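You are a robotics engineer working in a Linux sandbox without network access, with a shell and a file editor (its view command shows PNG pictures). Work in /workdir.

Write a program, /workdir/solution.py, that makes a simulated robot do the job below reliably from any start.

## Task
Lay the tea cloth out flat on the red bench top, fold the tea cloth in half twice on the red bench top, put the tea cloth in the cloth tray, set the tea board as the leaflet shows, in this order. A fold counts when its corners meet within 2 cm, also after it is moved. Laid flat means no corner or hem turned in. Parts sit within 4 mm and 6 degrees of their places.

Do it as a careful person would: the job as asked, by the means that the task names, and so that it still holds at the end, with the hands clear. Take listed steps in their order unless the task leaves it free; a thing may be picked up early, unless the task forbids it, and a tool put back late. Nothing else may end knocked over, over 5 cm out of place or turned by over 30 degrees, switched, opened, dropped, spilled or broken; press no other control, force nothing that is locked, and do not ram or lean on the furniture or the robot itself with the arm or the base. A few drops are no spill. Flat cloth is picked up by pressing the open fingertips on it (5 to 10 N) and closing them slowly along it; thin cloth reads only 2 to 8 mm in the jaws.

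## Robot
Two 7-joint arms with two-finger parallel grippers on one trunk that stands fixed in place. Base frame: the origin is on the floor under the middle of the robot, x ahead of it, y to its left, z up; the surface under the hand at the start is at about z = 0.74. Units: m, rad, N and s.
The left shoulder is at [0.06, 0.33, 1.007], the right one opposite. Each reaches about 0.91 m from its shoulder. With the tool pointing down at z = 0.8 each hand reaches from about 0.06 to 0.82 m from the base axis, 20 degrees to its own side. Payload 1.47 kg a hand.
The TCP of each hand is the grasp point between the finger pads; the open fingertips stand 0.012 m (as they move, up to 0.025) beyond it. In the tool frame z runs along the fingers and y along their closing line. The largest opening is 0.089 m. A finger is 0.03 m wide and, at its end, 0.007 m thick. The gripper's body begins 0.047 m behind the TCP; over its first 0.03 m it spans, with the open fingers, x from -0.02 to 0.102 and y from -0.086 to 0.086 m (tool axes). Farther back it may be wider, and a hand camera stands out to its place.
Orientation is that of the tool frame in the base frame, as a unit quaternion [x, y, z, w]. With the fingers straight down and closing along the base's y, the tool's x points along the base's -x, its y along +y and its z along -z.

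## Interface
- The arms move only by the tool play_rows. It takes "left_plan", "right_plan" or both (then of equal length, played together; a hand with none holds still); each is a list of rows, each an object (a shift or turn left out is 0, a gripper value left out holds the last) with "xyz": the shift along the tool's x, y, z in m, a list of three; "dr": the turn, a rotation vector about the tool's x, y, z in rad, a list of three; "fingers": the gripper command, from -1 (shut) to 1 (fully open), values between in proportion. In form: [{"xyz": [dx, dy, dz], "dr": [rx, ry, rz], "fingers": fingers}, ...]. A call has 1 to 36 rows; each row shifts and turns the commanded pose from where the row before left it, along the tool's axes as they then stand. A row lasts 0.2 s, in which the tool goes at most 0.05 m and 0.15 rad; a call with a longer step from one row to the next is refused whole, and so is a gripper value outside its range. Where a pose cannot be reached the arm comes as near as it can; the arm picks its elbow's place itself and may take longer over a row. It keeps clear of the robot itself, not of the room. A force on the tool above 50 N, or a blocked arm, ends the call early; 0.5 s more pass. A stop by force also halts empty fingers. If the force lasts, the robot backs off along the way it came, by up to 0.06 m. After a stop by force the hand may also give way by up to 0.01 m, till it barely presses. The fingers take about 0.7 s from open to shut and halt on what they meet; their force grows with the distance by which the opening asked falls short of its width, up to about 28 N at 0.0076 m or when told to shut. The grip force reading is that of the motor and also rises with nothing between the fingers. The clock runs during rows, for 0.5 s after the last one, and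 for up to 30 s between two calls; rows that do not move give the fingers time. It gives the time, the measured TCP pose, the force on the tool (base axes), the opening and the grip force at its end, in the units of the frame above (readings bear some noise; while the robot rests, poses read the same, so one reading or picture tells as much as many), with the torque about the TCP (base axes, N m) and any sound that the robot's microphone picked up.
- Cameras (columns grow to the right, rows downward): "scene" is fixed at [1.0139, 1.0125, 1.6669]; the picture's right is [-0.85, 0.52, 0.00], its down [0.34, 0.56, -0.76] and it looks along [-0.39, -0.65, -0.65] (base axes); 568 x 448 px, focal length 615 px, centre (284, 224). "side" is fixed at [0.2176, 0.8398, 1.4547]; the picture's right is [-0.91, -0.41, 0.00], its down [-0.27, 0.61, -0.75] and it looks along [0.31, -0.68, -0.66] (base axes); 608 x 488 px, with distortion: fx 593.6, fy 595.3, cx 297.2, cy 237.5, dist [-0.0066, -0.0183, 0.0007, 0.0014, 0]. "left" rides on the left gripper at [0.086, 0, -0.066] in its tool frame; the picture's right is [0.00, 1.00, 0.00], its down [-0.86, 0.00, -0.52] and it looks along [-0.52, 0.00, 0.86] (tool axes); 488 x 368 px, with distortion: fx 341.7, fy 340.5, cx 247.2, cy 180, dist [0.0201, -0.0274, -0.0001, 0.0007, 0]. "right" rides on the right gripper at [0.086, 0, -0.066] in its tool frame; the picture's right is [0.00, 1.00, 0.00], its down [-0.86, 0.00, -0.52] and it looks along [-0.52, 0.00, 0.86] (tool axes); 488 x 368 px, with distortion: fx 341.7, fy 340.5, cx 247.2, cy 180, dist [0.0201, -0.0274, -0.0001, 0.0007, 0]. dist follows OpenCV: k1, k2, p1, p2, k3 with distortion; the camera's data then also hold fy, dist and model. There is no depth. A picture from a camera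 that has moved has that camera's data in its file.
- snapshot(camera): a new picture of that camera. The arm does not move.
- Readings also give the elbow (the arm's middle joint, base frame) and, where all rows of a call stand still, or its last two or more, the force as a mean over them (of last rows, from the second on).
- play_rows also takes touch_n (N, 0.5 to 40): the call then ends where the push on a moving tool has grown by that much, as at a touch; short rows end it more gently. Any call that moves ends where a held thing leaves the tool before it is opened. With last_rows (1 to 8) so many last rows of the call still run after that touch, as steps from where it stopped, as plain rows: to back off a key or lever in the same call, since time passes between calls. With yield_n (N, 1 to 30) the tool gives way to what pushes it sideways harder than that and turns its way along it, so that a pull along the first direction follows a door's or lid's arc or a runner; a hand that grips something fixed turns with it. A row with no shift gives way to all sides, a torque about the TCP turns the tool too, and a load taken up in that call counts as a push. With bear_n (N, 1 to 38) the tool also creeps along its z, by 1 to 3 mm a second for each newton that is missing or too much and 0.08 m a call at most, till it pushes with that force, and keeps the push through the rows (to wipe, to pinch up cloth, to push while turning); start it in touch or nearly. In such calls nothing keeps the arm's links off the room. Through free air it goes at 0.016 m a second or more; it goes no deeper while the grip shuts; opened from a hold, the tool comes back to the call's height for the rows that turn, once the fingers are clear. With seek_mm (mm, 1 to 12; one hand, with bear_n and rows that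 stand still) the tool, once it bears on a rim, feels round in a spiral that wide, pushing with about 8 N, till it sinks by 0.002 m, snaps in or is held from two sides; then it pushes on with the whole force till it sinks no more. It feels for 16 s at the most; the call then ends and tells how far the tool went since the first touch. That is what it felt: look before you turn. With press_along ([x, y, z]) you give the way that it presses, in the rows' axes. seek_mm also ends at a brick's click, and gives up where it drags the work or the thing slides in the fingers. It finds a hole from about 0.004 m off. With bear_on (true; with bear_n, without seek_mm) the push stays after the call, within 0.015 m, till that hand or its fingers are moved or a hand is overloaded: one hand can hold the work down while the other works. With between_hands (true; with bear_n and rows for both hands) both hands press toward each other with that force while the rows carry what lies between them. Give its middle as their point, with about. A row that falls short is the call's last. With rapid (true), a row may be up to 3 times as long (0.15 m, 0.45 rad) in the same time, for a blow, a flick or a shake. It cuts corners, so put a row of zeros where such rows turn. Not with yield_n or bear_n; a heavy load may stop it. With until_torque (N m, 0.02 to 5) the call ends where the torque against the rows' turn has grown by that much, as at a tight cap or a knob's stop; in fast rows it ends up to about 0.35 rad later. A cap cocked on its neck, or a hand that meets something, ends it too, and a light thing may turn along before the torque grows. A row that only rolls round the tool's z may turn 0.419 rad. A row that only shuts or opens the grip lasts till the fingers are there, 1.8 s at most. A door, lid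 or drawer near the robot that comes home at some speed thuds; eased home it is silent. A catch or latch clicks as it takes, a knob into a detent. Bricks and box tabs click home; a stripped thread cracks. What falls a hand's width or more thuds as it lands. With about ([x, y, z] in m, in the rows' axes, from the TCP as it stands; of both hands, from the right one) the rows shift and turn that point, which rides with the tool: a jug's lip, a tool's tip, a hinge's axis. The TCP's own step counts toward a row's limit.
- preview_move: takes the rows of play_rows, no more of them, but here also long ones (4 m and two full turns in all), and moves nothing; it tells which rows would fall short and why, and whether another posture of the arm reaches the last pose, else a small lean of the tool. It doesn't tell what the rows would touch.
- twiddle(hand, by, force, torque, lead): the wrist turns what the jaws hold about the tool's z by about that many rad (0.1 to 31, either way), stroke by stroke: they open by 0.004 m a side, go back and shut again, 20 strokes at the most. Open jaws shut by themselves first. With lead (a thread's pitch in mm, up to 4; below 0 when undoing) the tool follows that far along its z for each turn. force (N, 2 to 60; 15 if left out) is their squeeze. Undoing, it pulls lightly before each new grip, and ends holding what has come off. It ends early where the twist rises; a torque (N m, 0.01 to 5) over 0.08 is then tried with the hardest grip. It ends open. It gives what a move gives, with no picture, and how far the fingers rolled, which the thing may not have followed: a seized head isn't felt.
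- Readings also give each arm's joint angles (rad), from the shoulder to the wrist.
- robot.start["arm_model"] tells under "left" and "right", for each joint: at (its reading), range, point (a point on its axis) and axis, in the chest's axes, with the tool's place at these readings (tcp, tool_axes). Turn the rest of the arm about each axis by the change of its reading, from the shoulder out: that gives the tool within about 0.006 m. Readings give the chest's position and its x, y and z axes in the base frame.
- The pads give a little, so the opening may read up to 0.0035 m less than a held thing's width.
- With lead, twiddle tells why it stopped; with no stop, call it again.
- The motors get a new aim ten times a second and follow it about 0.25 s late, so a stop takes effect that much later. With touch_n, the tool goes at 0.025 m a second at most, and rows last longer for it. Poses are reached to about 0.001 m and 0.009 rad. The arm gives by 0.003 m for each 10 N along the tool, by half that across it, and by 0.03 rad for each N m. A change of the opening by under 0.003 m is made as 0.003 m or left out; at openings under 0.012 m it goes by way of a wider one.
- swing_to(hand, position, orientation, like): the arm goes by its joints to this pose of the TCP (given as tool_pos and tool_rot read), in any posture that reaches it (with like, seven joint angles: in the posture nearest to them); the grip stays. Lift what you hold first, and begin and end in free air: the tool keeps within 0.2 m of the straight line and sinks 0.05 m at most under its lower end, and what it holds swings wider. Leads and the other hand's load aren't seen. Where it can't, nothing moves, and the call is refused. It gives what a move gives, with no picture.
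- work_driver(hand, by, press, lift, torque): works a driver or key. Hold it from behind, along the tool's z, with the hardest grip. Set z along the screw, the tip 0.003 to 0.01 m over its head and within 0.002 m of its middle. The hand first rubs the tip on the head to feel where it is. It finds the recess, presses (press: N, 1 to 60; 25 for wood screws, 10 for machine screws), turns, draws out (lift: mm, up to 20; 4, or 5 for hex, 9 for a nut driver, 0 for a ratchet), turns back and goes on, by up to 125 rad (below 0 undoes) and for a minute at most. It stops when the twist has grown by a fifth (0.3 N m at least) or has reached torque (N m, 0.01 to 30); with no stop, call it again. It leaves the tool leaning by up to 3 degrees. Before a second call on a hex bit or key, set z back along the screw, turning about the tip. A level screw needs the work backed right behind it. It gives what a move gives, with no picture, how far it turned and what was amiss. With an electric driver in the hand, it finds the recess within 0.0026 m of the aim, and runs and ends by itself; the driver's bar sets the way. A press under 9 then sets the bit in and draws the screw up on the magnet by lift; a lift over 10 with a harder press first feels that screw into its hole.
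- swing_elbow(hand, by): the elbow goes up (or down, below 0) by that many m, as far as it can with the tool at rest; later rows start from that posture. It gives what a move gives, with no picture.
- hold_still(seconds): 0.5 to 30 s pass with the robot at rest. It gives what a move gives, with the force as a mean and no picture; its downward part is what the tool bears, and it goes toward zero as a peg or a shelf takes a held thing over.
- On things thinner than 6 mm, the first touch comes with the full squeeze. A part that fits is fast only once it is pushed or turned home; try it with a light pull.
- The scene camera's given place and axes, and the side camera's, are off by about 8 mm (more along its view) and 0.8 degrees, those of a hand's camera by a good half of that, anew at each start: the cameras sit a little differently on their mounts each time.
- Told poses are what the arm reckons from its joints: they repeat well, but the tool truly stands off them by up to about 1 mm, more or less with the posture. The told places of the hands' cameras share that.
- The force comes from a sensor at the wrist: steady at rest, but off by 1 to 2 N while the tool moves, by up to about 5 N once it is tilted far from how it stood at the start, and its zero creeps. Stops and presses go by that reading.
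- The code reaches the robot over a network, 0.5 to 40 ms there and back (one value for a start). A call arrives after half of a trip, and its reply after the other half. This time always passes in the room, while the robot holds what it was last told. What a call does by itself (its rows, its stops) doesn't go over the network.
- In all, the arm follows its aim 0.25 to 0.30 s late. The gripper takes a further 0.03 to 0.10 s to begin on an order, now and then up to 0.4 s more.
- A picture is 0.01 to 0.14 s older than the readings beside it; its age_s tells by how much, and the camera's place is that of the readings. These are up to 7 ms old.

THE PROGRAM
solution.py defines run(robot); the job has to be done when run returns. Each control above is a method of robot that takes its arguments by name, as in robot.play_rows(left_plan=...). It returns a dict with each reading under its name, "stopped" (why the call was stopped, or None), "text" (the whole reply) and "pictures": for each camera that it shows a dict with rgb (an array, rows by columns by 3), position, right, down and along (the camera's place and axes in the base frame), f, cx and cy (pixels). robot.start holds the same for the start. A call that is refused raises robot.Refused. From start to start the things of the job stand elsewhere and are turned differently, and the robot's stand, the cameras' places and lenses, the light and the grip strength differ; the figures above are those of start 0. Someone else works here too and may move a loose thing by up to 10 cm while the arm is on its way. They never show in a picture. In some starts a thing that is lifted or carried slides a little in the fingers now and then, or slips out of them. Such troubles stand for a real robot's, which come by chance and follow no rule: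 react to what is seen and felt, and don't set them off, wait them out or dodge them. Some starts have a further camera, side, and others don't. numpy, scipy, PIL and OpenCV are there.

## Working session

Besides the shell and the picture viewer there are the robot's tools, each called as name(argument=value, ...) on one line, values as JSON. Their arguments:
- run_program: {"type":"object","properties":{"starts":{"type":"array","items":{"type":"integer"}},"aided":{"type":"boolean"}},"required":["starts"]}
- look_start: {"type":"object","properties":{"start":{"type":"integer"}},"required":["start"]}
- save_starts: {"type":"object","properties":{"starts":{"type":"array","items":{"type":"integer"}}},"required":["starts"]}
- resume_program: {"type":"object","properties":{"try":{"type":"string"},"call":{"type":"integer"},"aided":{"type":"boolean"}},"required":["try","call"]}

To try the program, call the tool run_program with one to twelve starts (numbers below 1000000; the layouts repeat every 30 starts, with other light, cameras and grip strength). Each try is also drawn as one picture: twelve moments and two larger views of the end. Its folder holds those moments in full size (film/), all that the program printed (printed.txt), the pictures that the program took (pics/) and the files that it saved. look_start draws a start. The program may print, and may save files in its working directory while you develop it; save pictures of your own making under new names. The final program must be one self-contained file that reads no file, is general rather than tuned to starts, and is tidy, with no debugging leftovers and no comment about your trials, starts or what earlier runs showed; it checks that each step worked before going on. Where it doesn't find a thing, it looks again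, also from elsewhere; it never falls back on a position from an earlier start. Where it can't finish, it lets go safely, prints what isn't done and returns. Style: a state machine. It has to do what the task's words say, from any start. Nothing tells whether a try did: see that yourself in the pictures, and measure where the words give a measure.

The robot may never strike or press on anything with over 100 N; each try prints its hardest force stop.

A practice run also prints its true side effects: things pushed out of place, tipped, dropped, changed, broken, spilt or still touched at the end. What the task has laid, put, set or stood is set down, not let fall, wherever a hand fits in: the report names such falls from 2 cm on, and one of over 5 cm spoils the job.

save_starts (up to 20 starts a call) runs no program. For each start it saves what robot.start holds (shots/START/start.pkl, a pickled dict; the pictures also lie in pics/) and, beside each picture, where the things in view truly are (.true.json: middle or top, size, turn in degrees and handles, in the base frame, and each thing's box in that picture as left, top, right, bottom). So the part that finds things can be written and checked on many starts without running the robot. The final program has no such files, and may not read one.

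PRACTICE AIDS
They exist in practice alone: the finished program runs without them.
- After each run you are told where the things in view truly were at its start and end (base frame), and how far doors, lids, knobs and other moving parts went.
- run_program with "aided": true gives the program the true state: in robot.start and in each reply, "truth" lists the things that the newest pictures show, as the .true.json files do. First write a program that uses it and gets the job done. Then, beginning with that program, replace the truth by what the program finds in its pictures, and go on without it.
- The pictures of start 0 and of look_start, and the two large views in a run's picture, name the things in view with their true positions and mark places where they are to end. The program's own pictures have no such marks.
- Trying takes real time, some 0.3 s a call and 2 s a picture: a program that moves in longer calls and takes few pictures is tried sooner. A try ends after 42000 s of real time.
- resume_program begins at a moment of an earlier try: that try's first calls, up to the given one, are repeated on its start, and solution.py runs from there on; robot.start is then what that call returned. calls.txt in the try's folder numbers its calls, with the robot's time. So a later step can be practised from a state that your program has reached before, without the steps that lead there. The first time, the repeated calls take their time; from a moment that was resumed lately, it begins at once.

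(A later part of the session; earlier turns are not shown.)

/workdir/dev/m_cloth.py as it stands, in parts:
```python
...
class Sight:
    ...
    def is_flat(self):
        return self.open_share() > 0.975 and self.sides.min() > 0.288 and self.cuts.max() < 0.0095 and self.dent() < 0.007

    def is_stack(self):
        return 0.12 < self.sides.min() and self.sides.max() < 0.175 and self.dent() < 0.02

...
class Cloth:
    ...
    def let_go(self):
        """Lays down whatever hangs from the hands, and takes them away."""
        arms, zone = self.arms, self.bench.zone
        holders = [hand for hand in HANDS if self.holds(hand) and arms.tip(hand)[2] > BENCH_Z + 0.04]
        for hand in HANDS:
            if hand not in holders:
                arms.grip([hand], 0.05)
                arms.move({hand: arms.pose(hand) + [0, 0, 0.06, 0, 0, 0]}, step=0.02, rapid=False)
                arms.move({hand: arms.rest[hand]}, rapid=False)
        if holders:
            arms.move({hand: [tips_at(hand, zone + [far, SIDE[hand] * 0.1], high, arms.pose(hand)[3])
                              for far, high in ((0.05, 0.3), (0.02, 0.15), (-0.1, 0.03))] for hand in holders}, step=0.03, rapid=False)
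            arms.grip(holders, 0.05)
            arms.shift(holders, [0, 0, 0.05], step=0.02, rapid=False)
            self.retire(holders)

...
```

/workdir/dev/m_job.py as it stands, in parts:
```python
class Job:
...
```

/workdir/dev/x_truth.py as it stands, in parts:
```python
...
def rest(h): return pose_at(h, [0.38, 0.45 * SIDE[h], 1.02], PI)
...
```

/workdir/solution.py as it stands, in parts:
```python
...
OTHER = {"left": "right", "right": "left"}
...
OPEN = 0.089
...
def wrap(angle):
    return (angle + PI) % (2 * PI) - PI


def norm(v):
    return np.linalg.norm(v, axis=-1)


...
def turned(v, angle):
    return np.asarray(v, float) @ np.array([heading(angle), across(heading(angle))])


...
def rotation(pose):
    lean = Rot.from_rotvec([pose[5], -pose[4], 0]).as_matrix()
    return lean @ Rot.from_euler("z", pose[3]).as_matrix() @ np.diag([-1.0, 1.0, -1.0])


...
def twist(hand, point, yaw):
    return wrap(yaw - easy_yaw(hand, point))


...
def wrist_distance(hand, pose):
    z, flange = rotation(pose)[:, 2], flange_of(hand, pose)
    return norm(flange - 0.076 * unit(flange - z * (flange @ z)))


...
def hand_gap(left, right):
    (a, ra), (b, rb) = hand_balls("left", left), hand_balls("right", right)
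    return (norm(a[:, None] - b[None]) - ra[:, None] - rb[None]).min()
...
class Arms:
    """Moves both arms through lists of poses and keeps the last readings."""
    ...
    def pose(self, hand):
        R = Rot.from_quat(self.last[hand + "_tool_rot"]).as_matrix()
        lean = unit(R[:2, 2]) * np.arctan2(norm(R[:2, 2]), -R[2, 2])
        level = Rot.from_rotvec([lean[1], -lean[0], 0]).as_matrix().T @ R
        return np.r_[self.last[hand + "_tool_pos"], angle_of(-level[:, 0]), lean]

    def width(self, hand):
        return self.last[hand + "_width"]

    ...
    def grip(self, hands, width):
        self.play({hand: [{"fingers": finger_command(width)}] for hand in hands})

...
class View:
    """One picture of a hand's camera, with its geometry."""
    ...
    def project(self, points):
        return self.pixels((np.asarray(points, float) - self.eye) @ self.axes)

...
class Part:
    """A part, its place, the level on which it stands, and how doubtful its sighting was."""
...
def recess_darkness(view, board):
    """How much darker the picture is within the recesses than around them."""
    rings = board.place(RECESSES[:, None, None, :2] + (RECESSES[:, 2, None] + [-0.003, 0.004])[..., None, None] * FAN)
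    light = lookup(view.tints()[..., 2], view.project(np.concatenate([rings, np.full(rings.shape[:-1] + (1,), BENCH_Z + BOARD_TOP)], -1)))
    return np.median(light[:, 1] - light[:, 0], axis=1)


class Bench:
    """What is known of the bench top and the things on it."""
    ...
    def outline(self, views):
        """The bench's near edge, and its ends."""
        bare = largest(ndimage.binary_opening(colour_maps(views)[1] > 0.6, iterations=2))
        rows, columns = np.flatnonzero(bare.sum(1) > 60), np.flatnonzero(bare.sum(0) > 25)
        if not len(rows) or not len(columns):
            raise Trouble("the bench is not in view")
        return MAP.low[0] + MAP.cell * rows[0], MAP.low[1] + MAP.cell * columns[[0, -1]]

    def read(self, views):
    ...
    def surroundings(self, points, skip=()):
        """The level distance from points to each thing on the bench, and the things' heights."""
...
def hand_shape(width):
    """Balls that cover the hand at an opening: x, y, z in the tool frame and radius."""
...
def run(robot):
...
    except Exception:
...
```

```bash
        arms.grip([holder], OPEN)
        arms.shift([holder], [0, SIDE[holder] * 0.15, 0.03])
        return taker

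    def look_past(self, holder):
        """Looks at the cloth with the free hand, and returns the corners that show."""
        corners = self.look(OTHER[holder], self.bench.zone - [0, SIDE[holder] * 0.03]).corners
        if not corners:
            raise Trouble("no corner of the cloth shows")
        return corners

    def lay_kite(self, holder, length):
        """Lays down what hangs from one hand, so that its lowest corner trails flat. Returns that corner."""
        bench, side = self.bench, SIDE[holder]
        end = np.array([max(bench.zone[0] - 0.2, bench.near + 0.01), bench.zone[1] + side * 0.15])
        depth = min(bench.far - 0.04, bench.zone[0] + 0.2) - end[0]
        trail = heading(-side * max(np.arccos(min(depth / (length + 0.07), 1)), 0.5))
        poses = [tips_at(holder, end + trail * far, high, -side * PI / 2) for far, high in lay_track(length, 0.045)]
        self.arms.move({holder: poses[0], OTHER[holder]: self.arms.rest[OTHER[holder]]})
        self.arms.move({holder: poses[1:]}, step=0.03)
        return max(self.look_past(holder), key=lambda corner: corner.at @ trail)

    def pinch_hem(self, hand, corner, hem, width, skip=0.0):
        """Pinches along a hem while the other hand holds the cloth."""
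        way, other = corner.hems[hem].way, corner.hems[1 - hem].way
        place = corner.at + way * (0.008 + skip) + HEM_INSET * unit(other - way * (other @ way))
        turn = wrap(PI / 2 - angle_of(SIDE[hand] * (place + way * width - self.arms.tip(OTHER[hand])[:2])))
        self.pinch({hand: (place, way, self.grip_yaw(hand, place, way, turn))}, width)

    def open_kite(self, holder, length):
        """From a hold on one corner, lays the cloth out by a second one. Returns whether that one showed."""
        hand = OTHER[holder]
        corner = self.lay_kite(holder, length)
        hem = int(corner.hems[1].length > corner.hems[0].length)
        self.pinch_hem(hand, corner, hem, 0.07, np.clip(corner.hems[hem].length - 0.085, 0, 0.05))
        self.lay_pair(1, 0.255, 0.42, holder)
        self.unpinch([hand])
        self.retire([hand])
        corner = max(self.look_past(holder), key=lambda corner: corner.at[0])
        hem = int(np.argmax([hem.way @ unit(self.arms.tip(holder)[:2] - corner.at) for hem in corner.hems]))
        if corner.hems[hem].length < 0.07 or corner.hems[1 - hem].length < 0.06 or corner.skew > 0.3:
            self.arms.move({holder: tips_at(holder, self.bench.zone, 0.43, -SIDE[holder] * PI / 2), hand: self.arms.rest[hand]})
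            return False
        self.pinch_hem(hand, corner, hem, PLEAT)
        self.lay_pair(-1, 0.29, 0.32, holder, SIDE[holder] * 0.04)
        self.arms.grip([holder], 0.05)
        self.retire([holder])
        self.unpinch([hand])
        self.retire([hand])
        return True

    def stretch(self, most):
        arms = self.arms
        apart = arms.tip("left") - arms.tip("right")
        arms.move({hand: arms.pose(hand) + np.r_[SIDE[hand] * unit(apart) * (most - norm(apart)) / 2, 0, 0, 0] for hand in HANDS},
                  step=0.005, touch_n=1.5)
        dbg(log, "stretch", norm(apart), norm(arms.tip("left") - arms.tip("right")))
        return norm(arms.tip("left") - arms.tip("right"))

    def lay_pair(self, trail, length, most, fixed=None, aside=0.0):
        """Lifts what both hands hold, squares it to the robot and lays it down, trailing to +x or -x."""
        arms, zone = self.arms, self.bench.zone
        apart = (arms.tip("left") - arms.tip("right"))[:2]
        middle = (arms.tip("left") + arms.tip("right"))[:2] / 2
        turn = wrap(PI / 2 - angle_of(apart))
        yaws = {hand: arms.pose(hand)[3] for hand in HANDS}
        turns = {hand: 0 if hand == fixed else turn for hand in HANDS}

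        def both(centre, high, span, done, lean):
            line = heading(angle_of(apart) + done * turn)
            return {hand: tips_at(hand, centre + SIDE[hand] * line * span / 2, high, yaws[hand] + done * turns[hand],
                                  -SIDE[hand] * lean * line) for hand in HANDS}

        def follow(stages, step):
            arms.move({hand: [stage[hand] for stage in stages] for hand in HANDS}, step=step)

        end = np.array([zone[0] - trail * (CLOTH_SIDE / 2 - HEM_INSET), zone[1] + aside])
        room = self.bench.far - 0.03 - end[0] if trail > 0 else end[0] - 0.2
        track = lay_track(length, np.clip(room - length - 0.025, 0.01, 0.05))
        start, top = end + [trail * track[0][0], 0], track[0][1] + 0.02
        span = min(norm(apart) - 0.005, 0.29)
        lifted = middle + 0.6 * (zone - middle)
        follow([both(middle, 0.08, span, 0, 0.1), both(lifted, top, span, 0, 0.2)]
               + [both(lifted + done * (start - lifted), top, span, done, 0.2) for done in (0.25, 0.5, 0.75, 1)], 0.035)
        span = self.stretch(most) - 0.004
        follow([both(end + [trail * far, 0], high, span, 1, 0.2 * min(high / 0.1, 1)) for far, high in track[:-1]]
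               + [both(end, 0.028, span, 1, 0), both(end, 0.006, span - 0.03, 1, 0)], 0.03)

    def lay_anew(self, ends, body):
        """Takes the cloth by both ends of a hem and lays it out again."""
        options = []
        for left, right in (ends, ends[::-1]):
            line = unit(left - right)
            turn = wrap(PI / 2 - angle_of(line))
            side = np.sign(across(line) @ (body - left))
            grips = {}
            for hand, corner in (("left", left), ("right", right)):
                place = corner + side * HEM_INSET * across(line) - SIDE[hand] * 0.008 * line
                grips[hand] = (place, -SIDE[hand] * line, self.grip_yaw(hand, place, line, turn))
            strain = sum(max(reach(hand, grips[hand][0]) - 0.66, 0) for hand in HANDS)
            options.append((abs(turn) + 10 * strain, grips, -side))
        _, grips, trail = min(options, key=lambda option: option[0])
        self.pinch(grips, PLEAT)
        self.lay_pair(trail, 0.285, norm(self.arms.tip("left") - self.arms.tip("right")) + 0.03)
        self.unpinch(HANDS)
        self.retire(HANDS)

    def pull_apart(self, first, second, by):
        """Presses on two places of the cloth and draws them apart."""
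        arms = self.arms
        places = dict(zip(HANDS, (first, second) if first[1] > second[1] else (second, first)))
        line = unit(places["left"] - places["right"])
        yaws = {hand: self.grip_yaw(hand, places[hand], across(line)) for hand in HANDS}
        arms.move({hand: [tips_at(hand, places[hand], z, yaws[hand]) for z in (0.1, 0.025)] for hand in HANDS}, width=0.016)
        for hand in HANDS:
            arms.shift([hand], [0, 0, -0.033], step=0.005, touch_n=2)
        count = int(by / 0.008) + 1
        arms.play({hand: [{}] + [{"xyz": (rotation(arms.pose(hand)).T @ np.r_[SIDE[hand] * line * by / 2 / count, 0]).tolist()}] * count
                   for hand in HANDS}, bear_n=4)
        arms.move({hand: [arms.pose(hand) + [0, 0, z, 0, 0, 0] for z in (0.02, 0.1)] for hand in HANDS}, step=0.03)

    def smooth(self, sight):
        """Draws out both diagonals, pressing on the flap of a corner that is turned in."""
        insets = np.where(sight.cuts > 0.0095, 1.5 * sight.cuts + 0.004, 0.035)
        for i in (0, 1):
            first, second = sight.tips[i], sight.tips[i + 2]
            line = unit(second - first)
            slack = 0.43 - norm(second - first) + 2 * np.maximum(sight.cuts[i::2] - 0.005, 0).sum()
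            self.pull_apart(first + insets[i] * line, second - insets[i + 2] * line, np.clip(slack, 0.012, 0.09))
            self.retire(HANDS)


class Folder(Cloth):
    """Folds the flat cloth and puts it away."""

    def fold_first(self, sight):
        """Lifts the middle line at both hems and lays the halves down together, keeping hold of it.
        Returns where the loose corners should lie."""
        arms = self.arms
        ends = {hand: sight.middles[np.argmax(SIDE[hand] * sight.middles[:, 1])] for hand in HANDS}
        line = unit(ends["left"] - ends["right"])
        ends = {hand: ends[hand] - SIDE[hand] * 0.012 * line for hand in HANDS}
        way, todo = across(line), HANDS
        for aside in (0, 0.003, -0.003):
            self.pinch({hand: (ends[hand] + way * (aside - 0.0235), way, angle_of(-SIDE[hand] * line)) for hand in todo}, 0.04, 0, 0.01)
            todo = [hand for hand in todo if arms.width(hand) > 0.005]
            if not todo:
                break
            self.unpinch(todo, 0.04, 0)
        else:
            raise Trouble("the middle line does not come up cleanly")
        half = np.array([0, norm(ends["left"] - ends["right"]) / 2])
        track = lay_track(0.137, 0.03)
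        ways = {}
        for hand in HANDS:
            lay = [tips_at(hand, self.bench.fold + SIDE[hand] * half - [far, 0], max(high, 0.02), -SIDE[hand] * PI / 2,
                           [-0.8 * (1 - (high - 0.01) / track[0][1]), 0]) for far, high in track]
            ways[hand] = [tips_at(hand, arms.tip(hand), 0.19, arms.pose(hand)[3]), lay[0] + [0, 0, 0.03, 0, 0, 0], *lay]
        arms.move({hand: way[:3] for hand, way in ways.items()}, step=0.03)
        arms.wait(0.5)
        arms.move({hand: way[3:] for hand, way in ways.items()}, step=0.02)
        return self.bench.fold + np.array([[-0.129, -CLOTH_SIDE / 2], [-0.129, CLOTH_SIDE / 2]])

    def loose_corners(self, expected):
        """The loose corners at the right and the left end of the once-folded cloth."""
        corners = self.look("left", expected.mean(0) + [0.04, 0], 0.42).corners
        found = np.array([min([corner.at for corner in corners] + [place + 1], key=lambda at: norm(at - place)) for place in expected])
        dbg(log, "loose", found, "off", (found - expected) * 1000)
        if norm(found - expected).max() > 0.04:
            raise Trouble("the first fold is not clean")
        return found

    def fold_second(self, corners):
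        """The left hand raises the fold, so that the right can take the short side by its faces and turn it over."""
        arms, chord = self.arms, 0.074
        self.slip_off("left", 0.016, tips_at("left", arms.tip("left") + [0.02, 0, 0], 0.12, -PI / 2))
        corners = self.loose_corners(corners)
        along = unit(corners[1] - corners[0])
        back = -across(along)

        def at(a, b):
            return corners[0] + a * along + b * back

        def ridge(a, b, high, lean=0.4):
            return tips_at("left", at(a, b), high, angle_of(-along), -0.5 * along - lean * back)

        def side(a, high):
            return pose_at("right", above(at(a, 0.084), high), angle_of(-back) + 0.55, 0.8 * along, tip_length(0.04))

        arms.move({"left": ridge(0.117, 0.135, 0.14)}, width=0.045)
        arms.move({"right": tips_at("right", at(0.024, 0.107), 0.06, angle_of(along), -0.5 * back), "left": ridge(0.117, 0.135, 0.1)}, step=0.02)
        arms.move({"left": ridge(0.085, 0.11, 0.025)}, step=0.015)
        arms.grip(["left"], 0)
        dbg(st, arms, "ridge", ["left"])
        if not self.holds("left"):
            raise Trouble("the fold was missed")
        self.slip_off("right", 0.016, tips_at("right", at(-0.05, 0.13), 0.13, angle_of(along) + 0.3, 0.3 * along - 0.2 * back), side(-0.05, 0.1))
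        arms.move({"left": ridge(0.091, 0.0975, 0.05)}, step=0.015)
        for low in (0.025, 0.02, 0.03):
            arms.move({"right": side(-0.04, 0.04)}, width=0.04)
            dbg(side_shot, arms, "right", "raised")
            arms.move({"right": [side(-0.02, low), side(0.017, low)]}, step=0.01)
            arms.grip(["right"], 0)
            dbg(st, arms, "side", ["right"])
            if arms.width("right") > 0.0019:
                break
            arms.grip(["right"], 0.04)
            arms.move({"right": side(-0.02, low)}, step=0.01, rapid=False)
        else:
            raise Trouble("the short side was not taken whole")
        arms.move({"right": tips_at("right", at(0.017, chord), 0.024, angle_of(-back), 0.7 * along), "left": ridge(0.077, 0.122, 0.018, 0.6)}, step=0.01)
        self.slip_off("left", 0.02, ridge(0.177, 0.14, 0.15, 0))
        corners = self.loose_corners(corners)
        along = unit(corners[1] - corners[0])
        back = -across(along)
        chord, length = (arms.tip("right")[:2] - corners[0]) @ back, norm(corners[1] - corners[0])
        dbg(log, "chord", chord, "depth", (arms.tip("right")[:2] - corners[0]) @ along, "length", length)
        arms.move({"left": arms.rest["left"]})
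        way = [tips_at("right", at(a, chord), high, angle_of(-back), lean * along) for a, high, lean in (
            (0.046, 0.05, 0.3), (0.106, 0.05, -0.24), (length - 0.088, 0.04, -0.4), (length - 0.028, 0.024, -0.4), (length - 0.008, 0.018, -0.4))]
        arms.move({"right": way}, step=0.02)
        self.slip_off("right", 0.02, tips_at("right", at(length + 0.012, chord), 0.1, angle_of(-back)))
        self.retire(["right"])
        return at(0.75 * length, chord)

    def stow(self, sight):
        """Gathers the folded cloth from its closed side and draws it into the tray, with its hems trailing."""
        arms, tray, width = self.arms, self.bench.tray, 0.068
        centre, far = sight.quad.mean(0), sight.middles[np.argmax(sight.middles[:, 0])]
        way = unit(sight.middles[np.argmin(sight.middles[:, 0])] - far)
        place, yaw = far + 0.008 * way - 0.01 * across(way), self.grip_yaw("left", centre, way)
        self.pinch({"left": (place, way, yaw)}, width, 1, 0.02)

        def effort(turn):
            distances, heights = self.bench.surroundings(tray.centre + 0.15 * turned(way, turn))
            return (abs(turn) + 10 * max(abs(twist("left", tray.centre, yaw + turn)) - 2.5, 0)
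                    + 50 * max(0.09 - distances[heights > 0.04].min(), 0))

        turn = min((wrap(tray.yaw + k * PI / 2 - angle_of(way)) for k in range(4)), key=effort)
        goal, trail = tray.centre + turned(place + (width - 0.001) * way - centre, turn), turned(way, turn)
        track = ((0.15, 0.16), (0.14, 0.085), (0.085, 0.083), (0.06, 0.062), (0.03, 0.043), (-0.006, 0.033), (0, 0.015), (0, 0.012))
        arms.move({"left": [tips_at("left", arms.tip("left"), 0.16, yaw)]
                   + [tips_at("left", goal + far * trail, high, yaw + turn) for far, high in track]}, step=0.025)
        dbg(scene_spread, arms, "over tray")
        self.unpinch(["left"], width, 1, 0.009)
'''
open('dev/m_cloth.py','w').write(head.replace("CLOTH_Z = BENCH_Z + 0.0015\n","")+sight+mid+cloth)

s=open('dev/m_arm.py').read()
s=s.replace('''    def view(self, hand):
        self.wait(0.5)''','''    def view(self, hand, settle=0.5):
        self.wait(settle)''')
open('dev/m_arm.py','w').write(s)

s=open('dev/m_bench.py').read()
s=s.replace('''        self.board = self.tray = self.leaflet = None
''','''        self.board = self.tray = self.leaflet = self.zone = None
''')
s=s.replace('''    def surroundings(self, points, skip=()):''','''    def heap(self):
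        """The middle of the largest thing that is none of those known."""
        blob = largest(self.clutter & (MAP.points()[..., 0] < 0.86))
        if blob.sum() * MAP.cell ** 2 < 0.004:
            raise Trouble("the cloth is not on the bench")
        return MAP.points()[blob].mean(0)

    def open_cells(self, grid, parts=True):
        """The cells of the bench top on which nothing known stands."""
        cells = grid.points()
        free = self.inset(cells) > 0.004
        for box in (self.board, self.tray, self.leaflet):
            free &= box.distance(cells) > 0.008
        for part in self.loose if parts else ():
            free &= norm(cells - part.at) > part.kind.radius + 0.012
        return free

    def choose_zone(self):
        """Picks the work place for the cloth, and the place of its first fold."""
        cells, free = MAP.points(), self.open_cells(MAP, False)
        costs = 8 * np.maximum(0.2 - MAP.cell * ndimage.distance_transform_cdt(free, "chessboard"), 0)
        costs += 4 * np.maximum(0.25 - self.leaflet.distance(cells), 0) + 0.5 * norm(cells - [0.48, 0]) + 3 * np.maximum(cells[..., 1] - 0.08, 0)
        for hand in HANDS:
            costs += 6 * np.maximum(reach(hand, cells + [0.15, SIDE[hand] * 0.06]) - 0.7, 0)
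        for part in self.loose:
            costs += 0.03 * (abs(cells - part.at).max(-1) < 0.25)
        self.zone = cells[np.unravel_index(np.argmin(costs), costs.shape)]
        ahead = ~free & (abs(cells[..., 1] - self.zone[1]) < 0.17) & (cells[..., 0] > self.zone[0])
        self.far = cells[ahead][:, 0].min(initial=1.0)
        self.fold = np.array([max(self.near + 0.17, 0.47), self.zone[1]])

    def out_of_way(self, points):
        """How far points are from where the cloth and the hands need room."""
        return np.minimum(Box(self.zone, 0, np.array([0.49, 0.49])).distance(points),
                          Box(self.fold - [0.035, 0.25], 0, np.array([0.24, 0.2])).distance(points))

    def find_tray(self):
        self.arms.move({"left": view_pose(above(self.tray.centre - [0.03, 0], 0), 0.45, PI, hand="left")}, width=OPEN)
        tray = find_box(colour_maps([self.arms.view("left")])[3] * self.top, TRAY_SIZE, 0.25)
        if tray is None:
            raise Trouble("the tray is not where it was")
        self.tray = tray

    def surroundings(self, points, skip=()):''')
s=s.replace("TRAY_SIZE, TRAY_TOP = np.array([0.21, 0.21]), 0.018","TRAY_SIZE, TRAY_TOP = np.array([0.21, 0.21]), 0.035")
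open('dev/m_bench.py','w').write(s)

s=open('dev/x_dbg.py').read()
s=s.replace("def show_sight(self, v, s):\n    G = self.grid; a = self.arms; C = cl(a)","def show_sight(self, v, s, G):\n    a = self.arms; t = truth(a.shot, 'tea cloth'); C = np.array(t[0]['own_corners']) if t else None\n    pickle.dump((v.__dict__, G.low, t), open('sight%02d.pkl' % (save_o.n + 1), 'wb'))")
s=s.replace("""save_o(im); log('  o%d' % save_o.n, 'sides', s.sides, 'area %.3f' % (s.area / .295 ** 2), 'cuts', s.cuts, 'true', C is not None and norm(C - np.roll(C, 1, 0)), C is not None and norm(C[:2] - C[2:]))""",
"""mm = lambda x: np.round(1000 * np.asarray(x)).astype(int)
    save_o(im); log('  o%d' % save_o.n, 'sides', mm(s.sides), 'area %.3f' % (s.area / .295 ** 2), 'cuts', mm(s.cuts), 'dent', mm(s.dent()), 'true', C is not None and (t['lies_open'], mm(norm(C - np.roll(C, 1, 0))), mm(norm(C[:2] - C[2:]))))
    if C is not None and norm(C - C[0]).max() < 0.08: spread(a, '     ')""")
s=s.replace("a = self.arms; C = cl(a)\n    check_tip.n += 1","a = self.arms; t = truth(a.shot, 'tea cloth'); C = np.array(t[0]['own_corners']) if t else None\n    check_tip.n += 1").replace("self.zone","self.bench.zone")
s=s.replace("""def run(robot):
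    try: go(robot)
    except Exception:
        import traceback; log(traceback.format_exc()[-600:])
""","")
s=s.replace('''def st(a, tag, hs=HANDS):
    l = a.last
    log(tag, 't', l['time'], *[f"| {h[0]} {a.tip(h)} F{a.force(h)} w{l[h+'_width']}" for h in hs], (l['stopped'] or '')[:20])''','''def st(a, tag, hs=HANDS):
    l = a.last
    log('  ', tag, *[f"| {h[0]} {a.tip(h)} w{l[h+'_width']}" for h in hs], (l['stopped'] or '')[:20])''')
s+='''def scene_spread(a, tag):
    a.shot = a.robot.snapshot(camera='scene'); spread(a, tag)
class Counted:
    """Counts the calls, so that the log names resume points."""
    def __init__(self, robot): self.robot, self.start, self.Refused, self.n = robot, robot.start, robot.Refused, 0
    def __getattr__(self, name):
        def call(**k):
            self.n += 1
            return getattr(self.robot, name)(**k)
        return call
def flat_state(x):
    if isinstance(x, Part): return ('Part', x.kind.name, x.at, x.base)
    if isinstance(x, Box): return ('Box',) + tuple(x)
    if isinstance(x, list): return [flat_state(y) for y in x]
    return x
def full_state(x):
    if isinstance(x, list): return [full_state(y) for y in x]
    if isinstance(x, tuple) and x[0] == 'Part': return Part([k for k in KINDS if k.name == x[1]][0], *x[2:])
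    if isinstance(x, tuple) and x[0] == 'Box': return Box(*x[1:])
    return x
def enter(job, state):
    import time
    a = job.arms; log('>', state, 'call', a.robot.n, 't', a.last['time'], 'wall', int(time.time() - enter.t0))
    keep = {k: v for k, v in job.__dict__.items() if isinstance(v, (str, int, float, np.ndarray, dict))}
    pickle.dump((state, a.robot.n, a.mounts, a.rest, {k: flat_state(v) for k, v in job.bench.__dict__.items() if k != 'arms'}, keep), open('state%.1f.pkl' % a.last['time'], 'wb'))
    if state in STOP_AT: raise SystemExit
import time, glob
enter.t0 = time.time()
def restore(job, state):
    t = job.arms.last['time']
    if t < 1: return state
    F = sorted(glob.glob('/workdir/runs/*_start%d/state*.pkl' % START), key=lambda f: (round(abs(float(f.split('state')[-1][:-4]) - t), 1), f))
    state, job.arms.robot.n, job.arms.mounts, job.arms.rest, B, keep = pickle.load(open(F[0], 'rb')); log('restored', F[0], t)
    job.bench.__dict__.update({k: full_state(v) for k, v in B.items()}); job.__dict__.update(keep); job.tries = {}
    return RESUME.get(state, state)
def run(robot):
    try: Job(Counted(robot)).work()
    except SystemExit: pass
    except Exception:
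        import traceback; log(traceback.format_exc()[-900:])
'''
open('dev/x_dbg.py','w').write(s)
P
cat > dev/m_job.py <<'P'
class Job:
    """The state machine. Each state is a method that returns the name of the next one."""

    STEPS = ("lay the cloth flat", "fold the cloth twice", "put the cloth in the tray", "set the tea board")
    STATES = {  # how often a state may be entered, and the state that follows if it goes wrong
        "wake": (3, "wake"), "clear": (24, "survey"), "survey": (14, "survey"), "shift_heap": (3, "survey"),
        "judge": (24, "survey"), "take_up": (6, "judge"), "hang": (24, "judge"), "open_kite": (10, "judge"),
        "lay_anew": (8, "judge"), "smooth": (10, "judge"), "fold": (5, "judge"), "stow": (5, "survey"),
        "set_board": (30, "survey")}

    def __init__(self, robot):
        self.arms = Arms(robot)
        self.bench = Bench(self.arms)
        self.parts = Parts(self.arms, self.bench)
        self.spreader = Spreader(self.arms, self.bench)
        self.folder = Folder(self.arms, self.bench)
        self.done, self.tries = 0, {}
        self.sight = self.holder = self.length = None
        self.since_lift = {}

    def work(self):
        state = "wake"
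        state = dbg(restore, self, state)
        while state:
            dbg(enter, self, state)
            most, fallback = self.STATES[state]
            self.tries[state] = self.tries.get(state, 0) + 1
            if self.tries[state] > most:
                break
            try:
                state = getattr(self, state)()
            except (Trouble, self.arms.robot.Refused) as trouble:
                print("%s: %s" % (state, trouble))
                dbg(log, "TROUBLE", trouble, self.arms.pose("left")[:3], self.arms.pose("right")[:3])
                self.let_go()
                state = fallback
        self.let_go()
        if self.done < len(self.STEPS):
            print("Not done: " + ", ".join(self.STEPS[self.done:]))

    def let_go(self):
        """Frees both hands and takes them to their places of rest."""
        for _ in range(3):
            try:
                if self.bench.zone is not None:
                    self.spreader.let_go()
                for hand in HANDS:
                    self.arms.straighten(hand)
                return
            except (Trouble, self.arms.robot.Refused) as trouble:
                dbg(log, "TROUBLE in let_go", trouble)
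                print("letting go: %s" % trouble)

    def wake(self):
        for hand in HANDS:
            self.arms.swing(hand, HOME[hand])
        self.bench.survey()
        self.bench.calibrate()
        self.bench.choose_zone()
        self.cloth_at = self.bench.heap()
        dbg(log, "zone", self.bench.zone, "near", self.bench.near, "far", self.bench.far, "heap", self.cloth_at, "parts", len(self.bench.loose))
        return "clear"

    def survey(self):
        self.bench.survey()
        if self.done >= 3:
            return "set_board"
        self.cloth_at = self.bench.heap()
        return "clear"

    def clear(self):
        """Moves one part out of the way of the cloth."""
        bench = self.bench

        def cost(places):
            return (norm(places - part.at) + 0.4 * (reach("left", places) > 0.68) + 9 * (bench.tray.distance(places) < 0.1)
                    + np.where(bench.out_of_way(places) > 0.012, 0, np.inf))

        blocking = sorted((part for part in bench.loose if bench.out_of_way(part.at) < 0), key=lambda part: -bench.out_of_way(part.at))
        for part in blocking:
            if self.parts.move_aside(part, cost):
                return "clear"
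        for hand in HANDS:
            self.parts.retire(hand)
        hidden = len(bench.loose) < len(SEATS) and "take_up" not in self.tries and "shift_heap" not in self.tries
        return "shift_heap" if blocking or hidden else "judge"

    def shift_heap(self):
        """Takes the cloth off parts that it hides or hems in."""
        bench, sight = self.bench, self.spreader.look("left", self.cloth_at, 0.45)
        places = bench.zone + np.mgrid[-0.1:0.11:0.02, -0.2:0.21:0.02].reshape(2, -1).T
        others = np.array([part.at for part in bench.loose] + [sight.centre])
        room = np.min([norm(places[:, None] - others).min(1), bench.inset(places) + 0.04]
                      + [box.distance(places) + 0.04 for box in (bench.board, bench.tray, bench.leaflet)], axis=0)
        self.spreader.set_heap(self.spreader.take_up(sight, 0), places[np.argmax(room)])
        return "survey"

    def judge(self):
        """Looks how the cloth lies, and picks the means to get it flat."""
        sight = self.sight = self.spreader.look("left", self.cloth_at, 0.53)
        self.arms.move({"left": self.arms.rest["left"]})
        self.cloth_at, used = self.bench.zone, self.since_lift
        self.done = int(sight.is_flat())
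        if self.done:
            return "fold"
        if sight.open_share() > 0.8 and sight.cuts.max() < 0.03 and used.get("smooth", 0) < 2:
            return "smooth"
        return "lay_anew" if sight.best_hem() and used.get("lay_anew", 0) < 3 else "take_up"

    def take_up(self):
        self.since_lift, self.length = {}, 0.0
        self.holder = self.spreader.take_up(self.sight, 2.4 * self.tries["take_up"])
        return "hang"

    def hang(self):
        """Passes the cloth from hand to hand by its lowest tip, till it hangs from a corner."""
        tip = self.spreader.hanging_tip(self.holder, 0.43 if self.length else 0.35)
        self.length = -tip[2]
        if self.length > 0.315:
            return "open_kite"
        self.holder = self.spreader.take_tip(self.holder, tip)
        return "hang"

    def open_kite(self):
        return "judge" if self.spreader.open_kite(self.holder, self.length) else "open_kite"

    def lay_anew(self):
        self.since_lift = {"lay_anew": self.since_lift.get("lay_anew", 0) + 1}
        self.spreader.lay_anew(self.sight.best_hem(), self.sight.centre)
        return "judge"

    def smooth(self):
        self.since_lift["smooth"] = self.since_lift.get("smooth", 0) + 1
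        self.spreader.smooth(self.sight)
        return "judge"

    def fold(self):
        self.since_lift = {}
        self.cloth_at = self.folder.fold_second(self.folder.fold_first(self.sight))
        if not self.folder.look("left", self.cloth_at, 0.35, 0.008).is_stack():
            raise Trouble("the folds are not clean")
        self.done = 2
        return "stow"

    def stow(self):
        self.bench.find_tray()
        self.folder.stow(self.folder.look("left", self.cloth_at, 0.35, 0.008))
        sight = self.folder.look("left", self.bench.tray.centre, 0.35, 0.013, self.bench.tray)
        self.arms.move({"left": self.arms.rest["left"]})
        self.done = 3
        return "survey"

    def set_board(self):
        return None
P
python3 - <<'P'
s=open('/workdir/dev/m_parts.py').read()
s=s.replace('''        if best[1] is None:
            raise Trouble("the %s cannot be moved" % part.kind.name)
        dbg(log, "relay", part.kind.name, best[1], part.at, best[2])
        self.relay(best[1], part, best[2])
''','''        if best[1] is None:
            return False
        dbg(log, "relay", part.kind.name, best[1], part.at, best[2])
        self.relay(best[1], part, best[2])
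        return True
''').replace('''"""Stands a part at the free place with the least cost, by the hand that does it best."""''','''"""Stands a part at the free place with the least cost, by the hand that does it best, if one can."""''')
open('/workdir/dev/m_parts.py','w').write(s)
P
cat > dev/mk.sh <<'P'
#!/bin/bash
cd /workdir/dev; cat head.py m_geo.py m_arm.py m_view.py m_bench.py m_parts.py m_cloth.py m_job.py x_dbg.py "$@" > ../solution.py; python3 -m py_compile ../solution.py && rm -rf ../__pycache__
python3 /workdir/dev/names.py
P
cat > dev/e30.py <<'P'
STOP_AT, RESUME = ('set_board',), {}
P
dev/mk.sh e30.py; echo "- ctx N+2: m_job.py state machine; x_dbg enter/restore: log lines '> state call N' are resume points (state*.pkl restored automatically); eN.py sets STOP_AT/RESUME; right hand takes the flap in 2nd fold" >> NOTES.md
```

```text
(no output)
```

```bash
cd /workdir && python3 - <<'P'
s=open('dev/m_job.py').read()
s=s.replace('''        self.cloth_at, used = self.bench.zone, self.since_lift
        self.done = int(sight.is_flat())
''','''        self.cloth_at, used = sight.centre, self.since_lift
        if self.done == 2 and sight.is_stack():
            return "stow"
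        self.done = int(sight.is_flat())
''').replace('''2.4 * self.tries["take_up"])
''','''2.4 * self.tries["take_up"])
        self.cloth_at = self.bench.zone
''').replace('''self.sight.centre)
        return "judge"''','''self.sight.centre)
        self.cloth_at = self.bench.zone
        return "judge"''').replace("self.sight = self.holder = self.length = None","self.cloth_at = self.sight = self.holder = self.length = None")
open('dev/m_job.py','w').write(s)
s=open('dev/m_cloth.py').read()
s=s.replace('''            if hand not in holders:
                arms.grip([hand], 0.05)
''','''            if hand not in holders and norm(arms.pose(hand)[:3] - arms.rest[hand][:3]) > 0.03:
                arms.grip([hand], np.clip(arms.width(hand) + 0.02, 0.05, OPEN))
''')
open('dev/m_cloth.py','w').write(s)
P
cat > dev/mock3.py <<'P'
"""kinematic mock of the whole job with real survey data and a drawn cloth: catches exceptions, hand gaps and reach"""
import sys,pickle,os,time,inspect; sys.path.insert(0,'/workdir'); sys.path.insert(0,'/workdir/dev')
os.makedirs('/tmp/mock',exist_ok=True)
import numpy as np,cv2
start=pickle.load(open('/workdir/shots/0/start.pkl','rb')); os.chdir('/tmp/mock')
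import solution as S
from scipy.spatial.transform import Rotation as Rot
QUIET='-q' in sys.argv
L0=S.log
if QUIET: S.log=lambda *a: L0(*a) if str(a[0]).startswith(('TROUBLE','zone','Trace','SHORT')) or 'Error' in str(a[0]) else None
def load(path):
    D,T=pickle.load(open(path,'rb')); out=[]
    for tag,h,d,p,tr in D:
        v=S.View.__new__(S.View); v.__dict__.update(d); v.tag=tag; out.append(v)
    return out,T
def stack(): 
    f=sys._getframe(); n=[]
    while f: n.append(f.f_code.co_name); f=f.f_back
    return n
class Robot:
    class Refused(Exception): pass
    def __init__(s): s.start=dict(start); s.r=dict(s.start); s.n=0; s.told=set(); s.hangs=0; s.judged=0
    def rep(s,**k): s.n+=1; return dict(s.r,stopped=None,text='',**k)
    def warn(s,tag,*a):
        key=(tag,[n for n in stack() if n not in ('stack','warn','play_rows','call','play','move','shift')][0])
        if key not in s.told: s.told.add(key); print('  ',*key,*a)
    def play_rows(s,left_plan=None,right_plan=None,**o):
        assert not(left_plan and right_plan) or len(left_plan)==len(right_plan)
        part='take' in stack()
        for i in range(len(left_plan or right_plan)):
            assert i<36
            for h,P in(('left',left_plan),('right',right_plan)):
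                if not P: continue
                r=P[i]; R=Rot.from_quat(s.r[h+'_tool_rot']); assert S.norm(r.get('xyz',[0]))<=.0501 and S.norm(r.get('dr',[0]))<=.1501,r
                s.r[h+'_tool_pos']=np.array(s.r[h+'_tool_pos'])+R.apply(r.get('xyz',[0,0,0]))
                s.r[h+'_tool_rot']=(R*Rot.from_rotvec(r.get('dr',[0,0,0]))).as_quat()
                if 'fingers' in r:
                    w=(r['fingers']+1)/2*.089; s.r[h+'_width']=w if w>0 else s.r[h+'_width']-.021 if part else .0024
            a=S.Arms(s); a.last=s.r; g=S.hand_gap(a.pose('left'),a.pose('right'))
            if g<0.0: s.warn('GAP',round(g,3),a.pose('left'),a.pose('right'))
            for h in S.HANDS:
                p=a.pose(h); d=S.wrist_distance(h,p)
                if d>.645 or d<.15: s.warn('REACH '+h,round(d,3),p)
                if abs(S.twist(h,p,p[3]))>2.8: s.warn('TWIST '+h,round(S.twist(h,p,p[3]),2),p)
                b=Robot.job.bench
                if b.zone is not None and not part and p[2]<1.0 and not {'carry','let_go','put_down','seat','take_up'}&set(stack()):
                    sh=S.hand_shape(s.r[h+'_width']); C=p[:3]+sh[:,:3]@S.rotation(p).T; cl=b.clutter; b.clutter=cl&False; D,H=b.surroundings(C); b.clutter=cl
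                    G=np.hypot(np.maximum(D,0),np.maximum(C[:,2:]-.74-H,0))-sh[:,3:]
                    if G.min()<0 and 'stow' not in stack(): s.warn('HIT '+h,round(G.min(),3),'height',H[np.argmin(G.min(0))],p)
        s.r['time']+=.2*(i+1)+.5
        return s.rep()
    def swing_to(s,hand,position,orientation,like=None): s.r[hand+'_tool_pos']=position; s.r[hand+'_tool_rot']=orientation; return s.rep()
    def hold_still(s,seconds): s.r['time']+=seconds; return s.rep()
    def snapshot(s,camera):
        if camera=='scene': return dict(truth=[])
        N=stack(); b=Robot.job.bench
        if not {'look','hanging_tip','find_tray'}&set(N): return dict(pictures={camera:start['pictures'][camera]},truth=[])
        R=Rot.from_quat(s.r[camera+'_tool_rot']).as_matrix(); A=R@S.CAMERA_AXES; o=S.OTHER[camera]
        pic=dict(start['pictures'][camera],right=A[:,0],down=A[:,1],along=A[:,2],position=s.r[camera+'_tool_pos']+R@S.CAMERA_AT)
        im=np.zeros((368,488,3),np.uint8)+np.uint8([130,60,55]); v=S.View(dict(pic,rgb=im),.089); p=np.array(s.r[o+'_tool_pos']); col=(210,180,150)
        def rect(c,a,b_,yaw=0): return np.c_[c+S.turned(np.array([[a*i,b_*j] for i,j in((1,1),(1,-1),(-1,-1),(-1,1))])/2,yaw),np.full(4,.742)]
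        if 'hanging_tip' in N:
            s.hangs+=1; L=.25 if s.hangs<9 else .41; Ro=Rot.from_quat(s.r[o+'_tool_rot']).as_matrix()
            P=p+np.array([[0,0,0],[.02,.01,L],[.05,0,L-.06],[-.05,0,L-.06],[0,.05,L-.06],[0,-.05,L-.06]])@Ro.T
        elif 'find_tray' in N: P=rect(b.tray.centre,.21,.21,b.tray.yaw); col=(160,92,72)
        elif 'judge' in N or 'shift_heap' in N:
            s.judged+='judge' in N; P=rect(Robot.job.cloth_at,.15,.15) if s.judged<2 else rect(b.zone,*[(.2,.29),(.27,.29),(.297,.297)][min(s.judged-2,2)],.1)
        elif 'loose_corners' in N: P=rect(b.fold-[.056,0],.146,.297)
        elif 'stow' in N or 'fold' in N: P=rect(b.tray.centre if s.r['left_tool_pos'][1]>b.zone[1]+.2 else Robot.job.cloth_at,.148,.148)
        else: P=rect(b.zone,.295,.295)
        cv2.fillConvexPoly(im,cv2.convexHull((16*v.project(P)).astype(np.int32)),col,cv2.LINE_AA,4)
        return dict(pictures={camera:dict(pic,rgb=im)},truth=[])
init=S.Job.__init__
def keep(j,r): init(j,r); Robot.job=j
S.Job.__init__=keep; read=S.Bench.read; outline=S.Bench.outline; fp=S.find_parts; S.held_error=S.side_shot=lambda *a:None
for n in [a for a in sys.argv[1:] if a[0]!='-']:
    V,T=load(f'/workdir/runs/071_start{n}/data.pkl'); t0=time.time(); sv=[v for v in V if v.tag=='survey']; print('==',n)
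    S.Bench.read=lambda b,views: read(b,sv) if b.zone is None else None; S.Bench.outline=lambda b,views: outline(b,sv)
    def cal(b):
        B=[v for v in V if v.tag=='board']
        if B: b.board=max((b.board,b.board._replace(yaw=S.wrap(b.board.yaw+S.PI))),key=lambda x:S.recess_darkness(B[0],x).sum())
    S.Bench.calibrate=cal; S.Bench.refit_board=lambda b:None
    S.find_parts=lambda v,base=0: fp(v,base) if hasattr(v,'tag') else [S.Part(p.kind,p.at) for p in Robot.job.bench.loose]
    r=Robot(); S.run(r); print(n,'calls',r.n,'time %.0f cpu %.0f'%(r.r['time'],time.time()-t0),Robot.job.tries)
P
dev/mk.sh e30.py && python3 dev/mock3.py 107 2>&1 | cut -c1-220 | tail -70
```

```text
== 107
> wake call 0 t .0 wall 0
zone [.525 .   ] near .325 far .76 heap [ .647 -.045] parts 8
> clear call 29 t 18.5 wall 2
relay cup right [ .553 -.162] [ .6  -.36]
   carry 17 top .000 w .043 lean 0 gap .010 [ .553 -.162  .791  3.67 ] [ .6   -.36   .781  3.286]
> clear call 41 t 36.6 wall 3
relay pot right [ .428 -.264] [ .48 -.38]
   carry 12 top .000 w .056999999999999995 lean 0 gap .010 [ .428 -.264  .806  3.32 ] [ .48  -.38   .796  3.023]
> clear call 53 t 52.50000000000001 wall 3
relay cup left [ .417 -.119] [.58 .52]
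   carry 47 top .022 w .043 lean 0 gap .010 [.541 .249 .813 2.975] [.58  .52  .781 3.492]
> clear call 67 t 81.4 wall 3
relay cup left [.41  .047] [.38 .58]
   carry 39 top .022 w .043 lean 0 gap .010 [.4   .229 .813 2.854] [.38  .58  .781 3.805]
> clear call 80 t 105.4 wall 4
> judge call 81 t 107.5 wall 4
  o1 sides [153 151 153 153] area .272 cuts [3 2 2 3] dent 1 true False
> take_up call 85 t 115.0 wall 4
   ridge | r [ .63  -.029  .76 ] w0.0024 
> hang call 91 t 126.40000000000002 wall 4
votes 5.946650829350372 [-.02   .012  .04 ]
   air | l [.539 .005 .877] w0.0024 | r [.525 .    1.097] w0.0024 
> hang call 122 t 156.7 wall 4
votes 1.465433699610261 [-.048 -.016  .048]
> open_kite call 143 t 170.79999999999995 wall 4
  o2 sides [297 297 297 297] area 1.024 cuts [2 2 2 2] dent 0 true False
   held | r [ .66  -.017  .751] w0.0024 
stretch .290019359582798 .42
  o3 sides [297 297 297 297] area 1.024 cuts [2 2 2 2] dent 0 true False
   held | r [.607 .135 .754] w0.0024 
stretch .21848549560655606 .32
> judge call 179 t 253.19999999999993 wall 5
  o4 sides [202 292 202 292] area .685 cuts [2 3 2 3] dent 0 true False
> lay_anew call 183 t 260.29999999999995 wall 5
   held | l [.431 .07  .754] w0.0024 | r [ .447 -.088  .754] w0.0024 
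stretch .1538802002032537 .18885672124511876
> judge call 198 t 291.20000000000005 wall 5
  o5 sides [272 292 272 292] area .921 cuts [2 2 2 2] dent 0 true False
> smooth call 202 t 298.30000000000007 wall 5
> judge call 218 t 329.3 wall 6
  o6 sides [299 299 299 299] area 1.037 cuts [2 2 2 2] dent 0 true False
> fold call 222 t 336.40000000000003 wall 6
   held | l [.511 .137 .741] w0.0024 | r [ .539 -.137  .741] w0.0024 
  o7 sides [147 298 147 295] area .505 cuts [ 2  2 13  2] dent 7 true False
loose [[ .366 -.148]
 [ .366  .148]] off [[-.499 -.998]
 [-.498  1.   ]]
   ridge | l [ .476 -.063  .765] w0.0024 
   side | r [ .45  -.131  .765] w0.0024 
  o8 sides [149 294 148 289] area .506 cuts [ 2  7 16  3] dent 11 true False
loose [[ .365 -.149]
 [ .365  .149]] off [[-.499 -.387]
 [-.498  .001]]
chord .07449874704840286 depth .017359581969761992 length .2973854174605702
  o9 sides [147 147 147 147] area .253 cuts [2 2 3 3] dent 1 true False
> stow call 261 t 406.3999999999999 wall 6
  o10 sides [147 147 147 147] area .253 cuts [2 2 3 3] dent 1 true False
   held | l [.433 .084 .747] w0.0024 
over tray not seen
  o11 sides [144 144 144 144] area .243 cuts [2 2 2 2] dent 0 true False
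> survey call 281 t 441.4 wall 7
> set_board call 308 t 460.29999999999995 wall 7
107 calls 256 time 460 cpu 7 {'wake': 1, 'clear': 5, 'judge': 4, 'take_up': 1, 'hang': 2, 'open_kite': 1, 'lay_anew': 1, 'smooth': 1, 'fold': 1, 'stow': 1, 'survey': 1}
```

```bash
cd /workdir && python3 dev/mock3.py -q 120 121 123 125 131 135 138 139 146 147 149 2>&1 | cut -c1-200 | tail -70
```

```text
   REACH right slip_off 0.648 [ 0.414  0.207  0.811  3.142  0.017 -0.375]
125 calls 300 time 547 cpu 8 {'wake': 1, 'clear': 9, 'judge': 4, 'take_up': 1, 'hang': 2, 'open_kite': 1, 'lay_anew': 1, 'smooth': 1, 'fold': 1, 'stow': 1, 'survey': 1}
== 131
zone [ .535 -.05 ] near .335 far .815 heap [.65  .243] parts 7
   REACH left retire 0.653 [ 0.573 -0.208  0.934  3.142  0.097 -0.101]
   HIT left slide_jaws -0.001 height 0.017 [ 0.422  0.158  0.766 -0.942 -0.    -0.   ]
   REACH left slip_off 0.65 [ 0.546  0.087  0.8   -1.571 -0.8   -0.   ]
   REACH left slide_jaws 0.647 [ 0.791  0.462  0.774 -2.007  0.079  0.015]
   REACH left unpinch 0.662 [ 0.807  0.455  0.789 -2.007  0.079  0.015]
131 calls 285 time 521 cpu 7 {'wake': 1, 'clear': 7, 'shift_heap': 1, 'survey': 2, 'judge': 4, 'take_up': 1, 'hang': 2, 'open_kite': 1, 'lay_anew': 1, 'smooth': 1, 'fold': 1, 'stow': 1}
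== 135
zone [ .425 -.185] near .17 far .63 heap [.478 .199] parts 8
   REACH right lay_kite 0.133 [ 0.251 -0.316  0.826  1.571 -0.     0.   ]
   REACH right look 0.09 [ 0.225 -0.335  0.774  1.571 -0.     0.   ]
   REACH right pinch 0.09 [ 0.225 -0.335  0.774  1.571 -0.     0.   ]
   REACH right slide_jaws 0.09 [ 0.225 -0.335  0.774  1.571 -0.     0.   ]
   REACH right follow 0.097 [ 0.231 -0.327  0.798  1.571  0.02   0.027]
   TWIST left follow 2.82 [ 0.6   -0.035  1.064 -0.919  0.    -0.2  ]
   TWIST left stretch 2.81 [ 0.6   -0.03   1.064 -0.919  0.    -0.2  ]
   TWIST left unpinch -3.11 [ 0.292  0.008  0.766 -0.919 -0.    -0.   ]
   TWIST left slide_jaws -3.11 [ 0.292  0.008  0.766 -0.919 -0.    -0.   ]
   TWIST left retire 3.1 [ 0.314  0.025  0.846 -0.919 -0.    -0.   ]
   HIT left slip_off -0.009 height 0.2025 [ 0.498 -0.046  0.79  -1.571 -0.749 -0.047]
   REACH left slip_off 0.654 [ 0.509 -0.045  0.802 -1.571 -0.749 -0.047]
135 calls 260 time 496 cpu 7 {'wake': 1, 'clear': 6, 'judge': 4, 'take_up': 1, 'hang': 2, 'open_kite': 1, 'lay_anew': 1, 'smooth': 1, 'fold': 1, 'stow': 1, 'survey': 1}
== 138
zone [ .535 -.045] near .375 far .615 heap [ .673 -.1  ] parts 8
hang: no tip of the hanging cloth shows
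TROUBLE no tip of the hanging cloth shows [ .531 -.042  1.205] [ .493 -.253  .994]
   HIT left pull_apart -0.001 height 0.035 [ 0.641  0.092  0.756 -2.224  0.     0.   ]
   REACH left slip_off 0.654 [ 0.582  0.095  0.804 -1.571 -0.692 -0.053]
138 calls 240 time 408 cpu 6 {'wake': 1, 'clear': 6, 'judge': 4, 'take_up': 1, 'hang': 2, 'lay_anew': 1, 'smooth': 1, 'fold': 1, 'stow': 1, 'survey': 1}
== 139
zone [ .53  -.055] near .33 far .895 heap [.52  .277] parts 8
   REACH left slip_off 0.647 [ 0.541  0.082  0.8   -1.571 -0.8   -0.   ]
   REACH left slide_jaws 0.646 [ 0.758  0.67   0.775 -2.007  0.205  0.104]
   REACH left unpinch 0.657 [ 0.774  0.662  0.791 -2.007  0.205  0.104]
   REACH left look 0.645 [ 0.765  0.663  0.835 -2.121  0.239  0.094]
139 calls 305 time 527 cpu 6 {'wake': 1, 'clear': 7, 'judge': 4, 'take_up': 1, 'hang': 2, 'open_kite': 1, 'lay_anew': 1, 'smooth': 1, 'fold': 1, 'stow': 1, 'survey': 1}
== 146
zone [ .48  -.085] near .275 far .725 heap [.516 .021] parts 8
   TWIST left follow 2.84 [ 0.347  0.123  0.792 -0.93  -0.    -0.   ]
   HIT left follow -0.003 height 0.022 [ 0.347  0.108  0.77  -0.93  -0.    -0.   ]
   TWIST left unpinch 2.87 [ 0.347  0.108  0.766 -0.93  -0.    -0.   ]
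   HIT left unpinch -0.004 height 0.022 [ 0.347  0.108  0.766 -0.93  -0.    -0.   ]
   TWIST left slide_jaws 2.87 [ 0.347  0.108  0.766 -0.93  -0.    -0.   ]
   HIT left slide_jaws -0.004 height 0.022 [ 0.347  0.108  0.766 -0.93  -0.    -0.   ]
146 calls 303 time 536 cpu 7 {'wake': 1, 'clear': 9, 'judge': 4, 'take_up': 1, 'hang': 2, 'open_kite': 1, 'lay_anew': 1, 'smooth': 1, 'fold': 1, 'stow': 1, 'survey': 1}
== 147
zone [ .44 -.14] near .225 far .64 heap [.533 .27 ] parts 8
   REACH right lay_kite 0.137 [ 0.257 -0.277  0.809  1.571 -0.    -0.   ]
   REACH right look 0.109 [ 0.24  -0.29   0.774  1.571 -0.    -0.   ]
   REACH right pinch 0.109 [ 0.24  -0.29   0.774  1.571 -0.    -0.   ]
   REACH right slide_jaws 0.109 [ 0.24  -0.29   0.774  1.571 -0.    -0.   ]
   REACH right follow 0.116 [ 0.246 -0.282  0.798  1.571  0.02   0.027]
   TWIST left follow 2.81 [ 0.449  0.073  0.931 -0.919 -0.    -0.2  ]
   TWIST left unpinch 3.07 [ 0.307  0.053  0.766 -0.919 -0.    -0.   ]
   TWIST left slide_jaws 3.07 [ 0.307  0.053  0.766 -0.919 -0.    -0.   ]
   TWIST left retire 2.99 [ 0.329  0.07   0.846 -0.919 -0.    -0.   ]
   HIT left fold_first -0.002 height 0.135 [ 0.488 -0.003  0.777 -1.571 -0.8   -0.   ]
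   HIT left grip -0.002 height 0.135 [ 0.488 -0.003  0.777 -1.571 -0.8   -0.   ]
   HIT left slip_off -0.008 height 0.2025 [ 0.499 -0.003  0.789 -1.571 -0.8   -0.   ]
   REACH left slip_off 0.652 [ 0.511 -0.003  0.8   -1.571 -0.8   -0.   ]
147 calls 260 time 479 cpu 6 {'wake': 1, 'clear': 6, 'judge': 4, 'take_up': 1, 'hang': 2, 'open_kite': 1, 'lay_anew': 1, 'smooth': 1, 'fold': 1, 'stow': 1, 'survey': 1}
== 149
zone [ .48 -.12] near .27 far .79 heap [ .505 -.145] parts 8
hang: no tip of the hanging cloth shows
TROUBLE no tip of the hanging cloth shows [ .476 -.115  1.217] [ .438 -.328  .994]
   REACH left unpinch 0.645 [ 0.764  0.184  0.813 -1.763  0.     0.   ]
149 calls 239 time 404 cpu 5 {'wake': 1, 'clear': 6, 'judge': 4, 'take_up': 1, 'hang': 2, 'lay_anew': 1, 'smooth': 1, 'fold': 1, 'stow': 1, 'survey': 1}
```

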